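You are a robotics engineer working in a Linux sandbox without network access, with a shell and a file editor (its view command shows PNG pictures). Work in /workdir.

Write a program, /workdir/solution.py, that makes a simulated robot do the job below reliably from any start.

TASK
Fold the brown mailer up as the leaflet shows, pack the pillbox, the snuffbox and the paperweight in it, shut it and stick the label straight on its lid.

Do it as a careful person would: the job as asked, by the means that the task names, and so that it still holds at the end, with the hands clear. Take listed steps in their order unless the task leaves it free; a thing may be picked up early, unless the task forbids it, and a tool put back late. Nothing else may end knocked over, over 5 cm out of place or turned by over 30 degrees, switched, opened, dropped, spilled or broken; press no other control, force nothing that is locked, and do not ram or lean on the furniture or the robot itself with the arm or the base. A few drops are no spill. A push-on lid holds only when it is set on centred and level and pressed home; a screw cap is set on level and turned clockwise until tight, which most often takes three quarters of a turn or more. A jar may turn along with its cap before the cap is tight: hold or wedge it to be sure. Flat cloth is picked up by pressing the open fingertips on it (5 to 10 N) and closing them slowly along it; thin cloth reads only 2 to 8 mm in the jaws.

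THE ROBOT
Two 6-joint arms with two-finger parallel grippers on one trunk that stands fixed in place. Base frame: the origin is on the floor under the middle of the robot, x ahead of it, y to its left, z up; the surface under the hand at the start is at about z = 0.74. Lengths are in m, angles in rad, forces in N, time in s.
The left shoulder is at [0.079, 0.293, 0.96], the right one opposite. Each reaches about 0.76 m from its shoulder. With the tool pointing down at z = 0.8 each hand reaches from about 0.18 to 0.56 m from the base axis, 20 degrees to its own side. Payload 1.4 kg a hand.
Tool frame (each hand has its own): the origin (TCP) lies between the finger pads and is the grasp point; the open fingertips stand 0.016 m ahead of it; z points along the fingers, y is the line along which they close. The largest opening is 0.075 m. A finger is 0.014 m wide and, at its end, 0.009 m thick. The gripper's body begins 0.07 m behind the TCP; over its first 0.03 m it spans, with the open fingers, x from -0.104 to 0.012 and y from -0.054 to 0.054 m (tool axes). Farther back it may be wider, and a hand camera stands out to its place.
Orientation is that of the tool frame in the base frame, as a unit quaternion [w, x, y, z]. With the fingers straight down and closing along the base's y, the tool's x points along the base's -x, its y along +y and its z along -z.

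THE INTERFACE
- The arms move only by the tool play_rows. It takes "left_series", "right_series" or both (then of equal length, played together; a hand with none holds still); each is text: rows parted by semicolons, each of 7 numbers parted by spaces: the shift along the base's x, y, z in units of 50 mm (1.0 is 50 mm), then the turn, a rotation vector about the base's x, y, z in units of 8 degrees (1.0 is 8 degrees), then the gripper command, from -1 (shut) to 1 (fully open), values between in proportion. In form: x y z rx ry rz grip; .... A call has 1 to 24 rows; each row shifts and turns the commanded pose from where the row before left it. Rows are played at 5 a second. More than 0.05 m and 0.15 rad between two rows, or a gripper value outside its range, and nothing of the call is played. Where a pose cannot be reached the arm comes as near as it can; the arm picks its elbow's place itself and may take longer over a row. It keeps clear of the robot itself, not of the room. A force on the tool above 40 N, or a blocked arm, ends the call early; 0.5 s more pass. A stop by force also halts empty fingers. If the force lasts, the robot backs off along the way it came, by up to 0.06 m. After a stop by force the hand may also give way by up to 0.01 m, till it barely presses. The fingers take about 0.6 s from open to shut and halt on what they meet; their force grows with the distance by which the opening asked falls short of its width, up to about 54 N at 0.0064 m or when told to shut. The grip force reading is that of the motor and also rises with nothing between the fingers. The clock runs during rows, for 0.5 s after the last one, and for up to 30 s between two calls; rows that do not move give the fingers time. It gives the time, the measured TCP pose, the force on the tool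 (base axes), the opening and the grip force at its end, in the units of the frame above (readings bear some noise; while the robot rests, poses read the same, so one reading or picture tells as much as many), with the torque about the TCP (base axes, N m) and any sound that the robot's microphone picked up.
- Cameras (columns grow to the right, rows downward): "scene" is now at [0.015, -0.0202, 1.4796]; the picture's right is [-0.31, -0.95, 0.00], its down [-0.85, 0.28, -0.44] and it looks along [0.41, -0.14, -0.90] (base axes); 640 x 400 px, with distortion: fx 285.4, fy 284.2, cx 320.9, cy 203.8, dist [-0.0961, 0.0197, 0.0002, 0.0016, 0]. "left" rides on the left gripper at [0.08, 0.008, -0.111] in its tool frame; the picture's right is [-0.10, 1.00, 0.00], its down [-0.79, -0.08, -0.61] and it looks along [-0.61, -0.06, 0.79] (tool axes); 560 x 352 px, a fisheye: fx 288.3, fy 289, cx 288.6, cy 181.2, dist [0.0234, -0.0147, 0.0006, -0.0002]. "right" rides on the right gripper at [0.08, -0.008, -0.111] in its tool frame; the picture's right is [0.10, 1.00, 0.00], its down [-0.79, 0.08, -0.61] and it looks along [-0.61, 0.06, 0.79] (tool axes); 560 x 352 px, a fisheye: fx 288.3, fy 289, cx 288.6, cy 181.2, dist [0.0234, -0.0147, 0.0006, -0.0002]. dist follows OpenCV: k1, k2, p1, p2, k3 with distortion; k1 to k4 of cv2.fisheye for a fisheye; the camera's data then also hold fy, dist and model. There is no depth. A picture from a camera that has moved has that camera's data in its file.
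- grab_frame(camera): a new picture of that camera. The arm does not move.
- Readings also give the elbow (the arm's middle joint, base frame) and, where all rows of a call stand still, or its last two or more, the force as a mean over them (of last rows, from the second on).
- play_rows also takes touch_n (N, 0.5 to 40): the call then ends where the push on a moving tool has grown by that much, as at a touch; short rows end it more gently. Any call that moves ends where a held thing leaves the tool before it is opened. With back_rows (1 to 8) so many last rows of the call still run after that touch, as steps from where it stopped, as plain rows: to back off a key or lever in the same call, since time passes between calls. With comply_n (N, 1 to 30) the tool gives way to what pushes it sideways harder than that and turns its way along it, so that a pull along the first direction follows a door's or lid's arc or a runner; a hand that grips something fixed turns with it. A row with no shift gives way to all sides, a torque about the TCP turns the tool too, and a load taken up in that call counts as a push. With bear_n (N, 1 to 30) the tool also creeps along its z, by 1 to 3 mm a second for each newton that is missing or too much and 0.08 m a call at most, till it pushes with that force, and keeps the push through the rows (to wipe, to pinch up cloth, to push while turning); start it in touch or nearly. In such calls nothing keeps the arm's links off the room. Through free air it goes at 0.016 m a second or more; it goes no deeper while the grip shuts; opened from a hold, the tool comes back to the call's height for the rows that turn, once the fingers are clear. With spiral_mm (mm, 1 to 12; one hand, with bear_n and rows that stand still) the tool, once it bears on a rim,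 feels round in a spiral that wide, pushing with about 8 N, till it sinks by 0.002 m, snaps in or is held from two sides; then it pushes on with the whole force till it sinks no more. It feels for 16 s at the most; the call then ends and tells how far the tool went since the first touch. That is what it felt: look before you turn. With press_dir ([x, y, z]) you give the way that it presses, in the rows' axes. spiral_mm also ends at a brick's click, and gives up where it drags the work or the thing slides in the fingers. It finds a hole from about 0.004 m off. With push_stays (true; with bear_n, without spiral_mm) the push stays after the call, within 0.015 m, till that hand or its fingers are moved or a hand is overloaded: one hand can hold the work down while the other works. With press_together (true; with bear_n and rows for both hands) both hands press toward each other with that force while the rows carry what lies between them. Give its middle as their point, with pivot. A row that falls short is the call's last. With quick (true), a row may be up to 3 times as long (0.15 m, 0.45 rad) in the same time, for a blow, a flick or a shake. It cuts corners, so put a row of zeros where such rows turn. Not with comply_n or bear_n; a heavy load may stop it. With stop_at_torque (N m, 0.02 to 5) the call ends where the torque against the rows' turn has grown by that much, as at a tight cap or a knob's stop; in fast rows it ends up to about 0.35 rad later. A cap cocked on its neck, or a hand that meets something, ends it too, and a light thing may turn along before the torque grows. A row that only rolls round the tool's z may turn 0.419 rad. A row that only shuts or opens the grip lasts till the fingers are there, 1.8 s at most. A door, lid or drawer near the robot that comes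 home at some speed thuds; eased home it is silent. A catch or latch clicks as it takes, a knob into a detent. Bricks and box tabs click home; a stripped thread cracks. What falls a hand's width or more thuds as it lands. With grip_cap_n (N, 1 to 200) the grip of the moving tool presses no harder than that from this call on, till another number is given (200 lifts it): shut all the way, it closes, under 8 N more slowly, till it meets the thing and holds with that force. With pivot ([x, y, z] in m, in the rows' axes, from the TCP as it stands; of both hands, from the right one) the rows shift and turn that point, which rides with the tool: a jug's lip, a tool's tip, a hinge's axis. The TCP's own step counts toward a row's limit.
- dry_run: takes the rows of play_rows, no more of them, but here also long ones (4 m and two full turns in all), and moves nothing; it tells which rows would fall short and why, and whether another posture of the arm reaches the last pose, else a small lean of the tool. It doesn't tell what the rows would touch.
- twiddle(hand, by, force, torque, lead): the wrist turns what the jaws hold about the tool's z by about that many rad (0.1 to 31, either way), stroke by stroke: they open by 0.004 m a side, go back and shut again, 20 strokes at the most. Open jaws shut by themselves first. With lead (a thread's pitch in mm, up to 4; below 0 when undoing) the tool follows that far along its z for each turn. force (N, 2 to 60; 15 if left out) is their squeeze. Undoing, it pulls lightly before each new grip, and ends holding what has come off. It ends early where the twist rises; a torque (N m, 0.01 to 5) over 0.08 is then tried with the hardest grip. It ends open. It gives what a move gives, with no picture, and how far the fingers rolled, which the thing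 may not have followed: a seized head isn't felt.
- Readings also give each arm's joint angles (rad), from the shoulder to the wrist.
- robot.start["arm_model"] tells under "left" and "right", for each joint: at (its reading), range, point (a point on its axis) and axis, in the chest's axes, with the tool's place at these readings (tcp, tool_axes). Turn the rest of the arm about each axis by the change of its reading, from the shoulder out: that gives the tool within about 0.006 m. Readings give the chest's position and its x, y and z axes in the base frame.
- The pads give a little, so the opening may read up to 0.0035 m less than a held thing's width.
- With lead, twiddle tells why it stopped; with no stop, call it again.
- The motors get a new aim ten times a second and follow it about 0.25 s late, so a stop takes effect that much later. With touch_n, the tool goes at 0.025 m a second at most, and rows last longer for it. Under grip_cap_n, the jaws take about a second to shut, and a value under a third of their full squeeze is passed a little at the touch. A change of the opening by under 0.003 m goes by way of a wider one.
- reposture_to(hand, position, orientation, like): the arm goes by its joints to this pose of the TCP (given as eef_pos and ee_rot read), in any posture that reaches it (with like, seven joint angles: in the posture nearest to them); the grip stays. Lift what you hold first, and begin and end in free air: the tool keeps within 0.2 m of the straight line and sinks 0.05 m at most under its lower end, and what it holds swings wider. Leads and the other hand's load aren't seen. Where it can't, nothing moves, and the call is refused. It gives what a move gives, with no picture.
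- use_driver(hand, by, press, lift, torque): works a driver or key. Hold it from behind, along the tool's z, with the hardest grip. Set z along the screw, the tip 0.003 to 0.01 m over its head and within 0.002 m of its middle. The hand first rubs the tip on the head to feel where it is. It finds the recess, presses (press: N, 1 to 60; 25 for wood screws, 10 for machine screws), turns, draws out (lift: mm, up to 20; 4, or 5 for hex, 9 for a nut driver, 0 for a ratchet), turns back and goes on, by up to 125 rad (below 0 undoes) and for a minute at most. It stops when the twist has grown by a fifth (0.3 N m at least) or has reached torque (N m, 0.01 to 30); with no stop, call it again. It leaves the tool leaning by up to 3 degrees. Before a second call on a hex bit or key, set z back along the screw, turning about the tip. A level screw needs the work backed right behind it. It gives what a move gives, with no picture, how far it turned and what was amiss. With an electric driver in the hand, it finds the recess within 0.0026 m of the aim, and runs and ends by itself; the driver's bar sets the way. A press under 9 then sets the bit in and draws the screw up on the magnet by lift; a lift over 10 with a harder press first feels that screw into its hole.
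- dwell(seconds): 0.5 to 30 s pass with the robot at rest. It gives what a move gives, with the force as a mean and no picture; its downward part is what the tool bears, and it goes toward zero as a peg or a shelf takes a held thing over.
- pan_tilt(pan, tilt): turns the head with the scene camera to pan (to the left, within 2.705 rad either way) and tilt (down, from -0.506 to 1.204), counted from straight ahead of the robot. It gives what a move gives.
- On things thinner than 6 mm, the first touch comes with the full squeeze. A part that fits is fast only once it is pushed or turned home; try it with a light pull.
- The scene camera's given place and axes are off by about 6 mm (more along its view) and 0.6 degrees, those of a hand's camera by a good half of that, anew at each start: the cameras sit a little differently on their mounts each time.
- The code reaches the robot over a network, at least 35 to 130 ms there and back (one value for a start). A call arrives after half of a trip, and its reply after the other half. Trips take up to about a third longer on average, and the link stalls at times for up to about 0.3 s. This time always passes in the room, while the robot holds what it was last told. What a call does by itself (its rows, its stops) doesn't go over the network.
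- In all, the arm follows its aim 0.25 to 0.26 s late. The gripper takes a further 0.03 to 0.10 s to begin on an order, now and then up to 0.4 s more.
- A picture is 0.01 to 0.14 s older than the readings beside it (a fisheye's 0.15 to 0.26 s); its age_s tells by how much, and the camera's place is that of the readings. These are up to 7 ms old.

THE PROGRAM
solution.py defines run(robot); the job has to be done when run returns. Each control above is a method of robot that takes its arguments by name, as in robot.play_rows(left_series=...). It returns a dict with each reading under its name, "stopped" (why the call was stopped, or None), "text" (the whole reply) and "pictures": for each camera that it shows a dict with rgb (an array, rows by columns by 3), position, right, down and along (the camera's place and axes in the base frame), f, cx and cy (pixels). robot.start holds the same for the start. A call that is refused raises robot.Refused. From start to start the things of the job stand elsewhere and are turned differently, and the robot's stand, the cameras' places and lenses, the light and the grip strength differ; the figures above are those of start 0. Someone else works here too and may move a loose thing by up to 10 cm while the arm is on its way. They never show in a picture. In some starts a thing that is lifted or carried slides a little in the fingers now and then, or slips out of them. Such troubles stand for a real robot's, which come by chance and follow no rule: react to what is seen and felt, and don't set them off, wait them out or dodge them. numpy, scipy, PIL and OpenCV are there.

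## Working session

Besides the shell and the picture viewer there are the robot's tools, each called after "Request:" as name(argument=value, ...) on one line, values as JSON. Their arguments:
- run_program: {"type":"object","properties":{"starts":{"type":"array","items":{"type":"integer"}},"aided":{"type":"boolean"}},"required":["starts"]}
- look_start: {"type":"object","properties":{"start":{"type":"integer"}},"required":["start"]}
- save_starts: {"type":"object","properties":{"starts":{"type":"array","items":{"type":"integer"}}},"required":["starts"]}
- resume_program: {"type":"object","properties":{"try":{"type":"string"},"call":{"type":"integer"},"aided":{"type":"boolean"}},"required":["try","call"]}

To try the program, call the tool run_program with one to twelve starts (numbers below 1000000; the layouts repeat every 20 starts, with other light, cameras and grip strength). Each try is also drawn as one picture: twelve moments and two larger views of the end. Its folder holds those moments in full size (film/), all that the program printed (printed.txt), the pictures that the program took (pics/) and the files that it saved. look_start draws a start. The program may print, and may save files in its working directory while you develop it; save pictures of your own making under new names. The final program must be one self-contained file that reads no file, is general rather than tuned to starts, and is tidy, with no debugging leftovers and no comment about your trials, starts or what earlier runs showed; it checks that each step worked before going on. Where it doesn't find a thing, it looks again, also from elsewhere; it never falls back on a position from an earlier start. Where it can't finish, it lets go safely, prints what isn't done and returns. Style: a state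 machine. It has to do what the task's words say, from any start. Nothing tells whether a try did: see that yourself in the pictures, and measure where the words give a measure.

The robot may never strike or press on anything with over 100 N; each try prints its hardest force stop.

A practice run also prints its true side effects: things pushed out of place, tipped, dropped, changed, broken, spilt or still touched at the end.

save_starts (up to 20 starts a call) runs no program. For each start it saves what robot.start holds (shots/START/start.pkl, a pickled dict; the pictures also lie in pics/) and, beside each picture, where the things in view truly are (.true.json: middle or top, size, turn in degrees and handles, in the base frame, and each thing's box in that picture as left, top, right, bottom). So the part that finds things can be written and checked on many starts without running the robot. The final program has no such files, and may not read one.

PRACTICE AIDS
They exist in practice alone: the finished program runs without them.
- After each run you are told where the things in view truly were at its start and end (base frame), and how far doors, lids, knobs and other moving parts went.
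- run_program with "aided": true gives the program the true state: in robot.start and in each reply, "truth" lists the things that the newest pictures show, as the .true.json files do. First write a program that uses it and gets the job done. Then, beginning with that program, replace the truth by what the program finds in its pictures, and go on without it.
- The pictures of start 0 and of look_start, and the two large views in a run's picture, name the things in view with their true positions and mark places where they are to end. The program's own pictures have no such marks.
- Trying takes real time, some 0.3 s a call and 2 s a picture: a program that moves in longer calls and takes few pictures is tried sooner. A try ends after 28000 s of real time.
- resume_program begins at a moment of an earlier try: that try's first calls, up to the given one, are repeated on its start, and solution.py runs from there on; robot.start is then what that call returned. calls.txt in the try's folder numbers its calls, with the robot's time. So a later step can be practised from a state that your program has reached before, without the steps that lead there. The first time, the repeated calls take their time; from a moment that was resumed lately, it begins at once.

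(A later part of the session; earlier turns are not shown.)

```bash
cd /workdir; ls runs | tail -14; cat src/b_rig.py; cat src/e_moves.py
```

```text
088_start38
088_start52
089_start60
089_start61
089_start65
089_start67
089_start68
089_start69
089_start70
089_start72
089_start73
089_start74
089_start78
089_start79


# ------------------------------------------------------------------ motion

ROW_TIME = 0.2
ROWS_PER_CALL = 24
JOINT_STIFFNESS = np.array([80, 80, 80, 10, 14, 10.0])
JOINT_DRAG = np.array([0.004, 0.005, 0.004, 0.005, 0.005, 0.004])
MOST_LEAD = 0.22
NO_PUSH = np.zeros(6)
FEEDER_SIZE = np.array([120, 118, 75]) * MM

Leg = namedtuple('Leg', 'pose gap push', defaults=(None, None))
Row = namedtuple('Row', 'joints gap push')

OUT, UP, AWAY = (0, 60, 15), (0, 10, 70), (0, 90, 90)
DETOURS = [(None, None), (OUT, None), (None, OUT), (UP, None), (None, UP), (OUT, OUT), (UP, UP), (OUT, UP), (UP, OUT), (AWAY, AWAY)]


def series(steps):
    """Steps of the tool pose with gripper commands, in the form and units of the robot's rows."""
    units = np.repeat([0.05, np.radians(8), 1], [3, 3, 1])
    return '; '.join(' '.join(f'{number:.5f}' for number in step / units) for step in steps)


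class Rig:
    """Moves the two hands through true poses and takes pictures with true camera poses.

    The joints are soft, so a wanted push is turned into a command that lies beyond the wanted place.
    """

    def __init__(self, robot):
        self.robot = robot
        self.reply = robot.start
        self.arms = {hand: Arm(hand, robot.start) for hand in HANDS}
        self.row = {hand: Row(self.arms[hand].home, OPENING, NO_PUSH) for hand in HANDS}
        self.command = {hand: self.arms[hand].home for hand in HANDS}
        self.heading = {hand: np.zeros(6) for hand in HANDS}
        self.scene_error = Pose()
        self.feeder = None
        self.card = np.zeros((1, 3))
        self.clicks = 0

    def joints(self, hand):
        arm = self.arms[hand]
        w, x, y, z = self.reply[hand + '_ee_rot']
        tip = Pose(self.reply[hand + '_eef_pos'], Rotation.from_quat([x, y, z, w]).as_matrix()) * TIP
        return arm.solve(tip, np.array(self.reply[hand + '_joint angles'])[JOINTS], true=False, margin=-0.1)[0]

    def tip(self, hand):
        """Where the fingertips are."""
        return self.arms[hand].true_pose(self.joints(hand))

    def aimed(self, hand):
        """Where the fingertips are meant to be."""
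        return self.arms[hand].true_pose(self.row[hand].joints)

    def opening(self, hand):
        return self.reply[hand + '_finger_gap']

    def room(self, hand, poses):
        """The least room (m) that a hand has at these poses, the label feeder included."""
        hull = self.feeder.local(np.vstack([pose.apply(np.vstack([HAND_HULL, finger_hull(0)])) for pose in poses]))
        return min((np.abs(hull) - FEEDER_SIZE / 2).max(axis=1).min(), *(self.arms[hand].room(pose) for pose in poses))

    def line(self, hand, legs, speed=0.08, spin=35.0, after=None, least=1):
        """Rows along straight legs, each a Pose or a Leg."""
        arm, last, rows = self.arms[hand], after or self.row[hand], []
        here = arm.true_pose(last.joints)
        for leg in legs:
            goal, gap, push = leg if isinstance(leg, Leg) else Leg(leg)
            goal = goal or here
            gap = last.gap if gap is None else gap
            push = last.push if push is None else np.asarray(push, float)
            step, q = here.step_to(goal), last.joints
            seconds = max(np.linalg.norm(step[:3]) / speed, np.degrees(np.linalg.norm(step[3:])) / spin,
                          np.linalg.norm(push[:3] - last.push[:3]) / 20)
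            count = max(least, int(np.ceil(seconds / ROW_TIME - 1e-6)))
            for share in np.arange(1, count + 1) / count:
                q, miss = arm.solve(here.nudged(step * share), q)
                if miss > 0.002:
                    raise OutOfReach(f'the {hand} hand cannot reach {goal.p.round(3)}')
                rows.append(Row(q, last.gap + (gap - last.gap) * share, last.push + (push - last.push) * share))
            here, last = goal, rows[-1]
        return rows

    def together(self, legs, speed=0.08):
        """Rows for {hand: legs} in which the hands end each leg at the same time."""
        rows = {hand: [self.row[hand]] for hand in legs}
        for pair in zip(*legs.values()):
            count = max(len(self.line(hand, [leg], speed, after=rows[hand][-1])) for hand, leg in zip(legs, pair))
            for hand, leg in zip(legs, pair):
                rows[hand] += self.line(hand, [leg], speed, after=rows[hand][-1], least=count)
        return {hand: rows[hand][1:] for hand in legs}

    def turn_joints(self, hand, goal, gap, before):
        """Rows that take the hand to the goal by turning all joints evenly."""
        arm, first = self.arms[hand], before.joints
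        last, miss = arm.solve(goal, first)
        if miss > 0.0001:
            last, miss = min((last, miss), arm.solve(goal, arm.home), key=lambda found: found[1])
        if miss > 0.002:
            raise OutOfReach(f'the {hand} hand cannot reach {goal.p.round(3)}')
        poses = [arm.read_pose(first + (last - first) * t) for t in np.linspace(0, 1, 9)]
        steps = np.array([a.step_to(b) for a, b in zip(poses, poses[1:])]) * 8
        count = int(max(np.linalg.norm(steps[:, :3], axis=1).max() / 0.035,
                        np.linalg.norm(steps[:, 3:], axis=1).max() / 0.12)) + 1
        return [Row(first + (last - first) * k / count, gap, NO_PUSH) for k in range(1, count + 1)]

    def swing(self, hand, goal, gap=None, after=None):
        """Rows that take the hand to the goal through free air, by a detour if the mailer is in the way."""
        arm, before, best = self.arms[hand], after or self.row[hand], (-np.inf, None)
        start, gap = arm.true_pose(before.joints), before.gap if gap is None else gap
        enough = min(0.02, *hand_distances([start, goal], gap, self.card)) - 0.002
        for detour in DETOURS:
            stops = [pose.shifted(np.multiply(shift, (MM, SIDE[hand] * MM, MM))) for pose, shift in zip((start, goal), detour) if shift]
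            if any(arm.room(stop) < 0 for stop in stops):
                continue
            rows = [before]
            for stop in stops + [goal]:
                rows += self.turn_joints(hand, stop, gap, rows[-1])
            way = [arm.true_pose(q) for a, b in zip(rows, rows[1:]) for q in ((a.joints + b.joints) / 2, b.joints)]
            room = hand_distances(way, gap, self.card).min()
            if room > best[0] + 0.002:
                best = room, rows[1:]
            if room > enough:
                break
        return best[1]

    def steps(self, hand, rows):
        """The joint commands for the rows, and the steps of the tool pose and gripper commands that give them."""
        arm, commands, steps = self.arms[hand], [], []
        for row in rows:
            tip, points, axes = arm.chain(row.joints)
            self.heading[hand] = np.clip(self.heading[hand] + (row.joints - self.row[hand].joints) / 0.003, -1, 1)
            lead = np.c_[np.cross(axes, tip.p - points), axes] @ row.push / JOINT_STIFFNESS
            command = row.joints + lead / max(1.0, np.abs(lead).max() / MOST_LEAD) + self.heading[hand] * JOINT_DRAG
            command = np.clip(command, arm.limits[:, 0] + 0.012, arm.limits[:, 1] - 0.012)
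            here, there = (arm.read_pose(q) * TIP.inverse() for q in (self.command[hand], command))
            steps.append(np.r_[here.step_to(there), np.clip(2 * row.gap / OPENING - 1, -1, 1)])
            commands.append(command)
            self.row[hand], self.command[hand] = row, command
        return commands, steps

    def in_reach(self, hand, rows):
        """Whether the robot itself finds that it can play these rows."""
        kept = self.row[hand], self.command[hand], self.heading[hand]
        _, steps = self.steps(hand, rows[::-1 - len(rows) // ROWS_PER_CALL][::-1])
        self.row[hand], self.command[hand], self.heading[hand] = kept
        return 'short' not in self.robot.dry_run(**{hand + '_series': series(steps)})['text']

    def play(self, rows, carrying=False, resumes=3, **options):
        """Play {hand: rows} together. Tells whether all of them were played.

        The robot stops when something leaves a hand, and when the joints' friction adds too much to a push.
        Unless the thing was being carried or a hand is off its course, the rows then go on, after a push more gently.
        """
        length = max(len(r) for r in rows.values())
        rows = {hand: r + [r[-1]] * (length - len(r)) for hand, r in rows.items()}
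        commands, steps = zip(*(self.steps(hand, r) for hand, r in rows.items()))
        steps = np.array(steps)
        size = np.maximum(np.linalg.norm(steps[..., :3], axis=2) / 0.048, np.linalg.norm(steps[..., 3:6], axis=2) / 0.145)
        parts = size.max(axis=0).astype(int) + 1
        steps[..., :6] /= parts[:, None]
        steps, source = np.repeat(steps, parts, axis=1), np.repeat(np.arange(length), parts)
        for first in range(0, steps.shape[1], ROWS_PER_CALL):
            call = {hand + '_series': series(part[first:first + ROWS_PER_CALL]) for hand, part in zip(rows, steps)}
            self.reply = self.robot.play_rows(**call, **options)
            self.clicks += 'click' in self.reply['text']
            stop = self.reply['stopped'] or ''
            row = re.search(r'row (\d+)', stop) or re.search(r'out of reach.*?row (\d+)', self.reply['text'])
            last = source[first + int(row.group(1)) - 1] if row else length - 1
            if stop:
                rest = {hand: [self.row[hand]] for hand in HANDS if self.row[hand].push.any()}
                rest |= {hand: r[min(last + 1, length - 1):] for hand, r in rows.items()}
                rubbed = 'passed its limit' in stop and all(self.is_near(hand, r[max(last - 3, 0):last + 1]) for hand, r in rows.items())
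                for hand in HANDS:
                    self.settle(hand)
                if rubbed:
                    rest = {hand: [row._replace(push=0.85 * row.push) for row in r] for hand, r in rest.items()}
                go_on = rubbed or 'left the tool' in stop and not carrying
                return bool(go_on and resumes) and self.play(rest, carrying, resumes - 1, **options)
            if row:
                for hand, command in zip(rows, commands):
                    self.row[hand], self.command[hand] = rows[hand][last], command[last]
                return False
        return True

    def is_near(self, hand, rows):
        tip = self.tip(hand).p
        return min(np.linalg.norm(self.arms[hand].true_pose(row.joints).p - tip) for row in rows) < 0.03

    def settle(self, hand):
        """After a stop, command the pose that the hand has, so that the command is known again."""
        q = self.command[hand] = self.joints(hand)
        self.row[hand] = Row(q, self.row[hand].gap, NO_PUSH)
        try:
            self.reply = self.robot.reposture_to(hand=hand, position=self.reply[hand + '_eef_pos'], orientation=self.reply[hand + '_ee_rot'],
                                                 like=self.reply[hand + '_joint angles'])
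        except self.robot.Refused:
            pass

    def move(self, hand, legs, speed=0.08, spin=35.0, **options):
        return self.play({hand: self.line(hand, legs, speed, spin)}, **options)

    def grip(self, hand, gap, **options):
        return self.play({hand: [self.row[hand]._replace(gap=gap)]}, **options)

    def look(self, camera, steady=False):
        if steady:
            self.grip(camera, self.row[camera].gap)
        picture = self.robot.grab_frame(camera=camera)['pictures'][camera]
        given = picture_pose(picture)
        if camera == 'scene':
            return View(picture, given * self.scene_error, camera)
        arm = self.arms[camera]
        q = arm.solve(given * arm.given_mount.inverse(), self.joints(camera), true=False, margin=-0.1)[0]
        view = View(picture, arm.true_pose(q) * arm.mount, camera)
        view.joints = q
        return view


# ------------------------------------------------------------ basic moves

class Side:
    """The mailer's frame as one hand sees it, in mm: u towards the lid, w out to that hand's side, z up.

    An attitude is (yaw, lean along u, lean along w), in degrees; yaw 90 has the hand's camera outwards.
    A fourth angle, if given, pitches the hand so placed towards the lid.
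    """

    def __init__(self, box, hand):
        self.box, self.hand, self.sign = box, hand, SIDE[hand]

    def pose(self, point, att):
        yaw, ahead, out, pitch = (*att, 0)[:4]
        axes = attitude(-self.sign * yaw, np.hypot(ahead, out), np.degrees(np.arctan2(self.sign * out, ahead)))
        return self.box * Pose(np.multiply(point, (MM, self.sign * MM, MM)), about(EY, pitch) @ axes)

    def vector(self, parts):
        return self.box.R @ np.multiply(parts, (1, self.sign, 1))

    def wrench(self, push, lever=(0, 0, 0)):
        """Force and torque at the tip point for a push that acts `lever` away from it."""
        return np.r_[self.vector(push), np.cross(self.vector(lever) * MM, self.vector(push))]

    def leg(self, point, att, push=(0, 0, 0), gap=None):
        return Leg(self.pose(point, att), None if gap is None else gap * MM, self.wrench(push))

    def reach(self, att, direction):
        """How far the shut, rounded fingertips stand out from the tip point in this direction."""
        x, y, z = self.pose((0, 0, 0), att).R.T @ self.vector(direction)
        return 2 * abs(x) + 4.5 * abs(y) + 3 * (1 - z)

    def local(self, point):
        return self.box.local(point) * (1, self.sign, 1) / MM


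def tilted(yaw, lean):
    """The attitude of a hand that leans towards its camera, so that its two fingertips stay level."""
    return yaw, -lean * cosd(yaw), lean * sind(yaw)


def hold_down(rig, side, point, att, force=24.0, gap=0, height=70):
    """Press on the card with the fingertips."""
    point, push = np.array(point, float), -force * EZ if np.isscalar(force) else force
    rows = rig.swing(side.hand, side.pose(point + height * EZ, att), gap * MM)
    rows += rig.line(side.hand, [side.leg(point + 12 * EZ, att)], after=rows[-1])
    rows += rig.line(side.hand, [side.leg(point, att), side.leg(point, att, push)], 0.04, after=rows[-1])
    return rig.play({side.hand: rows})


def let_up(rig, hand, shift):
    """Rows that take the push off and draw the hand back."""
    return rig.line(hand, [Leg(None, push=NO_PUSH), rig.aimed(hand).shifted(shift)], 0.12)


def stroke(rig, hand, legs, speed=0.06, spin=35.0):
    """Move one hand through legs while the other, if it holds the card down, takes up its sideways push."""
    rows = {hand: rig.line(hand, legs, speed, spin)}
    holder, before = rig.row[OTHER[hand]], rig.row[hand].push[:3]
    if holder.push[2] < -5:
        lever = rig.aimed(hand).p - rig.aimed(OTHER[hand]).p
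        change = [row.push[:3] - before for row in rows[hand]]
        rows[OTHER[hand]] = [holder._replace(push=holder.push - np.r_[0.35 * c[:2], 0, 0, 0, 0.45 * np.cross(lever, c)[2]]) for c in change]
    return rig.play(rows)


DRAG_FOLLOWS = 0.82
FLAT_HOLDS = [((u, 80, CARD), (8, ahead, 10)) for ahead in (0, -10, 10) for u in (80, 115, 45, 15)]
STRIP_HOLDS = [((-22, 188, CARD), (yaw, ahead, 14)) for ahead in (0, 8, -8) for yaw in (8, 20)]


def drag_blank(rig, box, goal, holds):
    """Press on the card with both hands and draw it to the goal. It slips, so the hands go a little farther.

    Each hand takes the first of the holds, each a point and an attitude, that leaves it room.
    """
    step, above, legs = box.step_to(goal) / DRAG_FOLLOWS, {}, {}
    count = 1 + int(abs(step[5]) / 0.15)
    for hand in HANDS:
        way = [Side(box.nudged(step * k / count), hand) for k in range(count + 1)]
        point, att = max(holds, key=lambda hold: min(0.04, rig.room(hand, [way[0].pose(*hold), way[-1].pose(*hold)])))
        above[hand] = rig.swing(hand, way[0].pose(point + 70 * EZ, att), 0)
        stops = [side.leg(point, att, -7 * EZ) for side in way]
        rubs = [np.r_[3.5 * unit(b.pose.p - a.pose.p + 1e-9), 0, 0, 0] for a, b in zip(stops, stops[1:])]
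        legs[hand] = [way[0].leg(point + 10 * EZ, att), way[0].leg(point, att), stops[0]]
        legs[hand] += [stop._replace(push=stop.push + rub) for stop, rub in zip(stops, rubs[:1] + rubs)]
        legs[hand] += [stops[-1], Leg(None, push=NO_PUSH), way[-1].pose(point + 60 * EZ, att)]
    rig.play(above)
    return rig.play(rig.together(legs, 0.06))


def slide_box(rig, box, goal):
    """Clamp the shut box between the hands by its side walls and slide it to the goal."""
    step, legs, above = box.step_to(goal), {}, {}
    count, wall = 1 + int(abs(step[5]) / 0.15), np.array([0, 100, 32])
    for hand in HANDS:
        way = [Side(box.nudged(step * k / count), hand) for k in range(count + 1)]
        first, last = way[0], way[-1]
        att = max(((yaw, ahead, 16) for ahead in (0, -8, 8, -15, 15) for yaw in (8, 0, 16)),
                  key=lambda att: min(0.02, rig.room(hand, [first.pose(wall + 15 * EY, att), last.pose(wall + 15 * EY, att)])))
        above[hand] = rig.swing(hand, first.pose(wall + (0, 15, 71), att), 0)
        clamps = [side.leg(wall + 5 * EY, att, -5 * EY) for side in way]
        rubs = [np.r_[1.5 * unit(b.pose.p - a.pose.p + 1e-9), 0, 0, 0] for a, b in zip(clamps, clamps[1:])]
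        legs[hand] = [first.leg(wall + (0, 15, 11), att), first.leg(wall + 13 * EY, att), clamps[0]]
        legs[hand] += [clamp._replace(push=clamp.push + rub) for clamp, rub in zip(clamps, rubs[:1] + rubs)]
        legs[hand] += [clamps[-1], *(last.leg(wall + way_out, att) for way_out in ((0, 8, 1), (0, 18, 5), (0, 20, 61)))]
    rig.play(above)
    return rig.play(rig.together(legs, 0.05))
```

```bash
cd /workdir; cat dev/harness.py; cat dev/x1.py; for r in runs/089*; do echo "#### $r"; grep -E "^== |^SEEN" $r/log.txt | awk '/== fold_wings/{f=1} f' | sed -E 's/ +/ /g' | cut -c1-190 | head -0; done
```

```text
# ---- DEV HARNESS
import pickle, os, time, traceback, inspect, sys, types
np.set_printoptions(linewidth=200, suppress=True, precision=1)
TRUE_NAME={'front':'front wall','back':'back wall','lid':'lid','tuck':'tuck flap'}
CENTRE={'front':(-78.9,0),'back':(78.9,0),'lid':(156.2,0),'tuck':(230.2,0)}
for _h in HANDS:
    for _a,_b,_c in (('front ear','front ear',(-77.7,117.3)),('back ear','back ear',(77.7,117.3)),('wing','lid wing',(157,106.8)),('outer','outer wall',(0,126)),('top','wall top',(0,156.8)),('inner','inner wall',(0,187))):
        TRUE_NAME[_h+' '+_a]=_h+' '+_b; CENTRE[_h+' '+_a]=(_c[0],_c[1]*SIDE[_h])
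CFG=dict(truth=True,stop=None,resume=None,snap=True)
_LOG=[None]
def log(*a):
    if _LOG[0] is None: _LOG[0]=open(CFG.get('log','log.txt'),'w')
    print(*a,file=_LOG[0],flush=True)
SPENT,CALLS=Counter(),Counter()
class Spy:
    def __init__(s, robot, n=0):
        s.r=robot; s.start=robot.start; s.Refused=robot.Refused; s.n=n; s.truth={}; s.now={}; s.clock=0; s.take(robot.start)
    def take(s,r):
        s.clock=r.get('clock',s.clock)
        if r.get('truth'):
            s.now={t['name'].replace('brown mailer ',''):t for t in r['truth']}
            for k in ('brown mailer','label feeder','label','pillbox','snuffbox','paperweight'):
                if k in s.now and k in s.truth and k!='label':
                    d=np.linalg.norm(np.subtract(s.now[k]['centre'],s.truth[k]['centre']))
                    if d>0.02: log('   MOVED',k,'%d mm'%(d*1000),s.now[k]['centre'],s.now[k]['yaw'],s.now[k]['tilt'],'call',s.n)
            s.truth.update(s.now)
    def __getattr__(s, name):
        def call(**k):
            s.n+=1
            t0=time.time(); r=getattr(s.r,name)(**k); SPENT[name]+=time.time()-t0; CALLS[name]+=1
            if name!='dry_run': s.take(r)
            if name in('play_rows','dwell'):
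                ex=[l for l in r['text'].split('\n') if l and not l.startswith(('left_','right_','clock','chest','head','left joints','right joints','stops so far'))]
                if ex or r['stopped']: log('   [call %d]'%s.n,r['stopped'],ex)
            return r
        return call
def _mkpose(p,R): return Pose(p,R)
_m=types.ModuleType('devmod'); _m._mkpose=_mkpose; _mkpose.__module__='devmod'; sys.modules['devmod']=_m
Pose.__reduce__=lambda s:(_mkpose,(s.p,s.R))
def short(n): return ''.join({'right':'R','left':'L','outer':'o','inner':'i','top':'t','front':'F','back':'B','ear':'e','wing':'w'}.get(w,w) for w in n.split())
def fmt_angles(a,hide=()): return ' '.join('%s=%d'%(short(n),round(v)) for n,v in a.items() if abs(v)>=1 and n not in hide)
def true_angles(T): return {n:T[k]['now'] for n,k in TRUE_NAME.items() if k in T}
def true_mailer(T,now=None):
    now=now or T; A=true_angles(T); P=Mailer(Pose(),A).panel_poses()
    pairs=[(P[n].apply(np.r_[CENTRE[n],1.4]*MM),now[k]['centre']) for n,k in TRUE_NAME.items() if k in now and ('wing' not in n and n not in('lid','tuck') and 'ear' not in n or abs(A.get('back',0))<1)]
    if 'brown mailer' in now: pairs+=[(np.zeros(3),now['brown mailer']['centre'])]*2
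    if len(pairs)<3: return None
    a,b=(np.array(x)[:,:2] for x in zip(*pairs)); a0,b0=a-a.mean(0),b-b.mean(0)
    yaw=np.degrees(np.arctan2((a0[:,0]*b0[:,1]-a0[:,1]*b0[:,0]).sum(),(a0*b0).sum()))
    if np.sqrt((a0**2).sum())<0.1 and 'brown mailer' in now: yaw=now['brown mailer']['yaw']+90
    return Mailer(Pose.level(*(b.mean(0)-about(EZ,yaw)[:2,:2]@a.mean(0)),yaw),A)
def fmt_pose(p): return '(%.1f %.1f %.1f)'%(p.p[0]*1000,p.p[1]*1000,p.yaw)
def status(rig,hide=()):
    s=rig.robot; m=true_mailer(s.truth,s.now)
    return fmt_angles(true_angles(s.truth),hide)+(' | '+fmt_pose(m.pose)+(' t%d'%s.now['brown mailer']['tilt'] if s.now.get('brown mailer',{}).get('tilt') else '') if m else '')
def pack_view(v): return dict(rgb=v.rgb,focal=v.focal,centre=v.centre,dist=v.dist,fisheye=v.fisheye,pose=(v.pose.p,v.pose.R),name=v.name)
def unpack_view(d): return View(dict(rgb=d['rgb'],f=d['focal'][0],fy=d['focal'][1],cx=d['centre'][0]+.5,cy=d['centre'][1]+.5,dist=d['dist'],model='fisheye' if d['fisheye'] else ''),Pose(*d['pose']),d['name'])
JOB=[None]
def snap(rig,views,tag,**kw):
    if CFG['snap']:
        pickle.dump(dict(views=[pack_view(v) for v in views],truth=rig.robot.truth,now=rig.robot.now,off=getattr(JOB[0],'off',Pose()),
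        hands={h:(rig.tip(h).p,rig.tip(h).R,rig.opening(h),rig.joints(h)) for h in HANDS},**kw),open('snap_%04d_%s.pkl'%(rig.robot.n,tag),'wb'))
def unsnap(path):
    d=pickle.load(open(path,'rb'))
    if 'views' in d: d['views']=[unpack_view(v) for v in d['views']]
    else: d['views']=[unpack_view(d)]
    return d
def watch_plays(job):
    rig=job.rig; orig=rig.play
    def play(rows,*a,**k):
        ok=orig(rows,*a,**k); f=sys._getframe(1)
        while f.f_code.co_name in('move','grip','stroke','play'): f=f.f_back
        box=job.mailer.pose if job.mailer else Pose()
        log('  %3d %s:%d'%(rig.robot.n,f.f_code.co_name,f.f_lineno-f.f_code.co_firstlineno),'' if ok else 'STOP',
            *['%s%s d%s g%d'%(h[0],Side(box,h).local(rig.tip(h).p).round().astype(int),(Side(box,h).local(rig.aimed(h).p)-Side(box,h).local(rig.tip(h).p)).round().astype(int),rig.opening(h)*1000) for h in rows],'|',status(rig,HIDE[0]))
        return ok
    rig.play=play
HIDE=[()]
_fit_mailer=fit_mailer
def fit_mailer(views,before,expected,fixed):
    t0=time.process_time(); m,q=_fit_mailer(views,before,expected,fixed); job=JOB[0]
    if job:
        s=job.rig.robot; t=true_mailer(s.truth,s.now); bad=''
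        if t:
            e=t.pose.step_to(m.pose); bad='err(%.0f %.0f %.1f) '%(e[0]*1000,e[1]*1000,np.degrees(e[5]))
            bad+=' '.join('%s %d/%d'%(short(n),m[n],t[n]) for n in NAMES[1:] if TRUE_NAME[n] in s.now and abs(m[n]-t[n])>(3.5 if n in('front','back','lid') else 7) and n not in fixed and n.split()[-1] not in('top','inner'))
        log('  SEEN q%d %.1fs'%(q,time.process_time()-t0),fmt_angles({n:v for n,v in m.angles.items() if abs(v)>4 and n not in fixed}),fmt_pose(m.pose),bad)
        snap(job.rig,views,'survey',before=(before.pose,before.angles),expected=expected,fixed=fixed)
    return m,q
class LogEyes(Eyes):
    def err(s,name,P,turn=0):
        t=s.rig.robot.truth.get(name)
        return name+' '+('None' if P is None else fmt_pose(P)+(' err %s %d'%(((P.p[:2]-t['centre'][:2])/MM).round(),wrap(P.yaw-t['yaw']-turn,180)) if t else ''))
    def find_blank(s,attempt):
        b=Eyes.find_blank(s,attempt); t=true_mailer(s.rig.robot.truth,s.rig.robot.now); log('  BLANK',b and fmt_pose(b),t and fmt_pose(t.pose)); return b
    def find_things(s):
        r=Eyes.find_things(s); log('  THINGS',*[s.err(n,P) for n,P in r.items()]); return r
    def look_closely(s,name,spot,grasp):
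        r=Eyes.look_closely(s,name,spot,grasp); log('  CLOSE',s.err(name,r),grasp); return r
    def find_label(s):
        r=Eyes.find_label(s); log('  LABEL',s.err('label',r,90)); return r
    def look_at_label(s,label):
        r=Eyes.look_at_label(s,label); log('  LABEL',s.err('label',r,90)); return r
    def label_slip(s,hold):
        r=Eyes.label_slip(s,hold); log('  SLIP',r and fmt_pose(r),hold); return r
    def label_on_lid(s,box):
        r=Eyes.label_on_lid(s,box); log('  ONLID',r and fmt_pose(r)); return r
_run=run
def run(robot):
    t0=time.time(); job=JOB[0]=Job(Spy(robot)); rig=job.rig; job.eyes=LogEyes(rig); watch_plays(job); state=job.find_blank
    lg=globals()['let_go']
    def let_go_logged(r): log('LET GO',traceback.format_exc()[-420:]); lg(r)
    globals()['let_go']=let_go_logged
    try:
        while state and state.__name__!=CFG['stop']:
            last=rig.robot.n
            if len(job.locked)==2: HIDE[0]=[n for n in PANELS if 'ear' in n or n.split()[-1] in STRIP]
            nxt=job.step(state)
            if rig.robot.n!=last: log('== %s from call %d t=%d real=%d:'%(state.__name__,last,rig.robot.clock,time.time()-t0),status(rig))
            if state.__name__ in CFG: CFG[state.__name__](job)
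            state=nxt
        if 'after' in CFG: CFG['after'](job)
    except Failure as e: print('FAILURE',state.__name__,e); log('FAILURE',e)
    except Exception: print(traceback.format_exc()[-400:]); log(traceback.format_exc())
    print('end t=%d cpu=%d'%(rig.robot.clock,time.process_time()),status(rig,HIDE[0]))
    log('spent',{k:(CALLS[k],round(v)) for k,v in SPENT.items()})
    log('repeats',{k:v for k,v in job.attempts.items() if v>1})

def after(job):
    rig=job.rig
    if 'label' in rig.robot.truth:
        t=rig.robot.truth['label']; b=true_mailer(rig.robot.truth,rig.robot.now).pose
        log('LABEL AT',(b.local(t['centre'])/MM).round(),round(wrap(t['yaw']+90-b.yaw)),t['tilt'],job.hold)
def probe(job):
    rig=job.rig; label=job.label; arm=rig.arms['right']
    if label.p[0]>0.34: return
    job.eyes.look_at_label(label)
    for roll in (-90,90):
        for pitch in (55,45,35,25,15):
            out=[]
            for slant in (-45,-30,-15,0,15,30,45):
                legs=scoop(label,Hold(roll,slant,pitch)); room=min(arm.room(l.pose) for l in legs[1:3])
                try: ok=room>-0.02 and rig.in_reach('right',approach_label(rig,legs))
                except Failure: ok=False
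                out.append('%4d%s'%(room*1000,'*' if ok else ' '))
            log('HOLDS',roll,pitch,*out)
CFG.update(after=after,find_label=probe)
#### runs/089_start60
#### runs/089_start61
#### runs/089_start65
#### runs/089_start67
#### runs/089_start68
#### runs/089_start69
#### runs/089_start70
#### runs/089_start72
#### runs/089_start73
#### runs/089_start74
#### runs/089_start78
#### runs/089_start79
```

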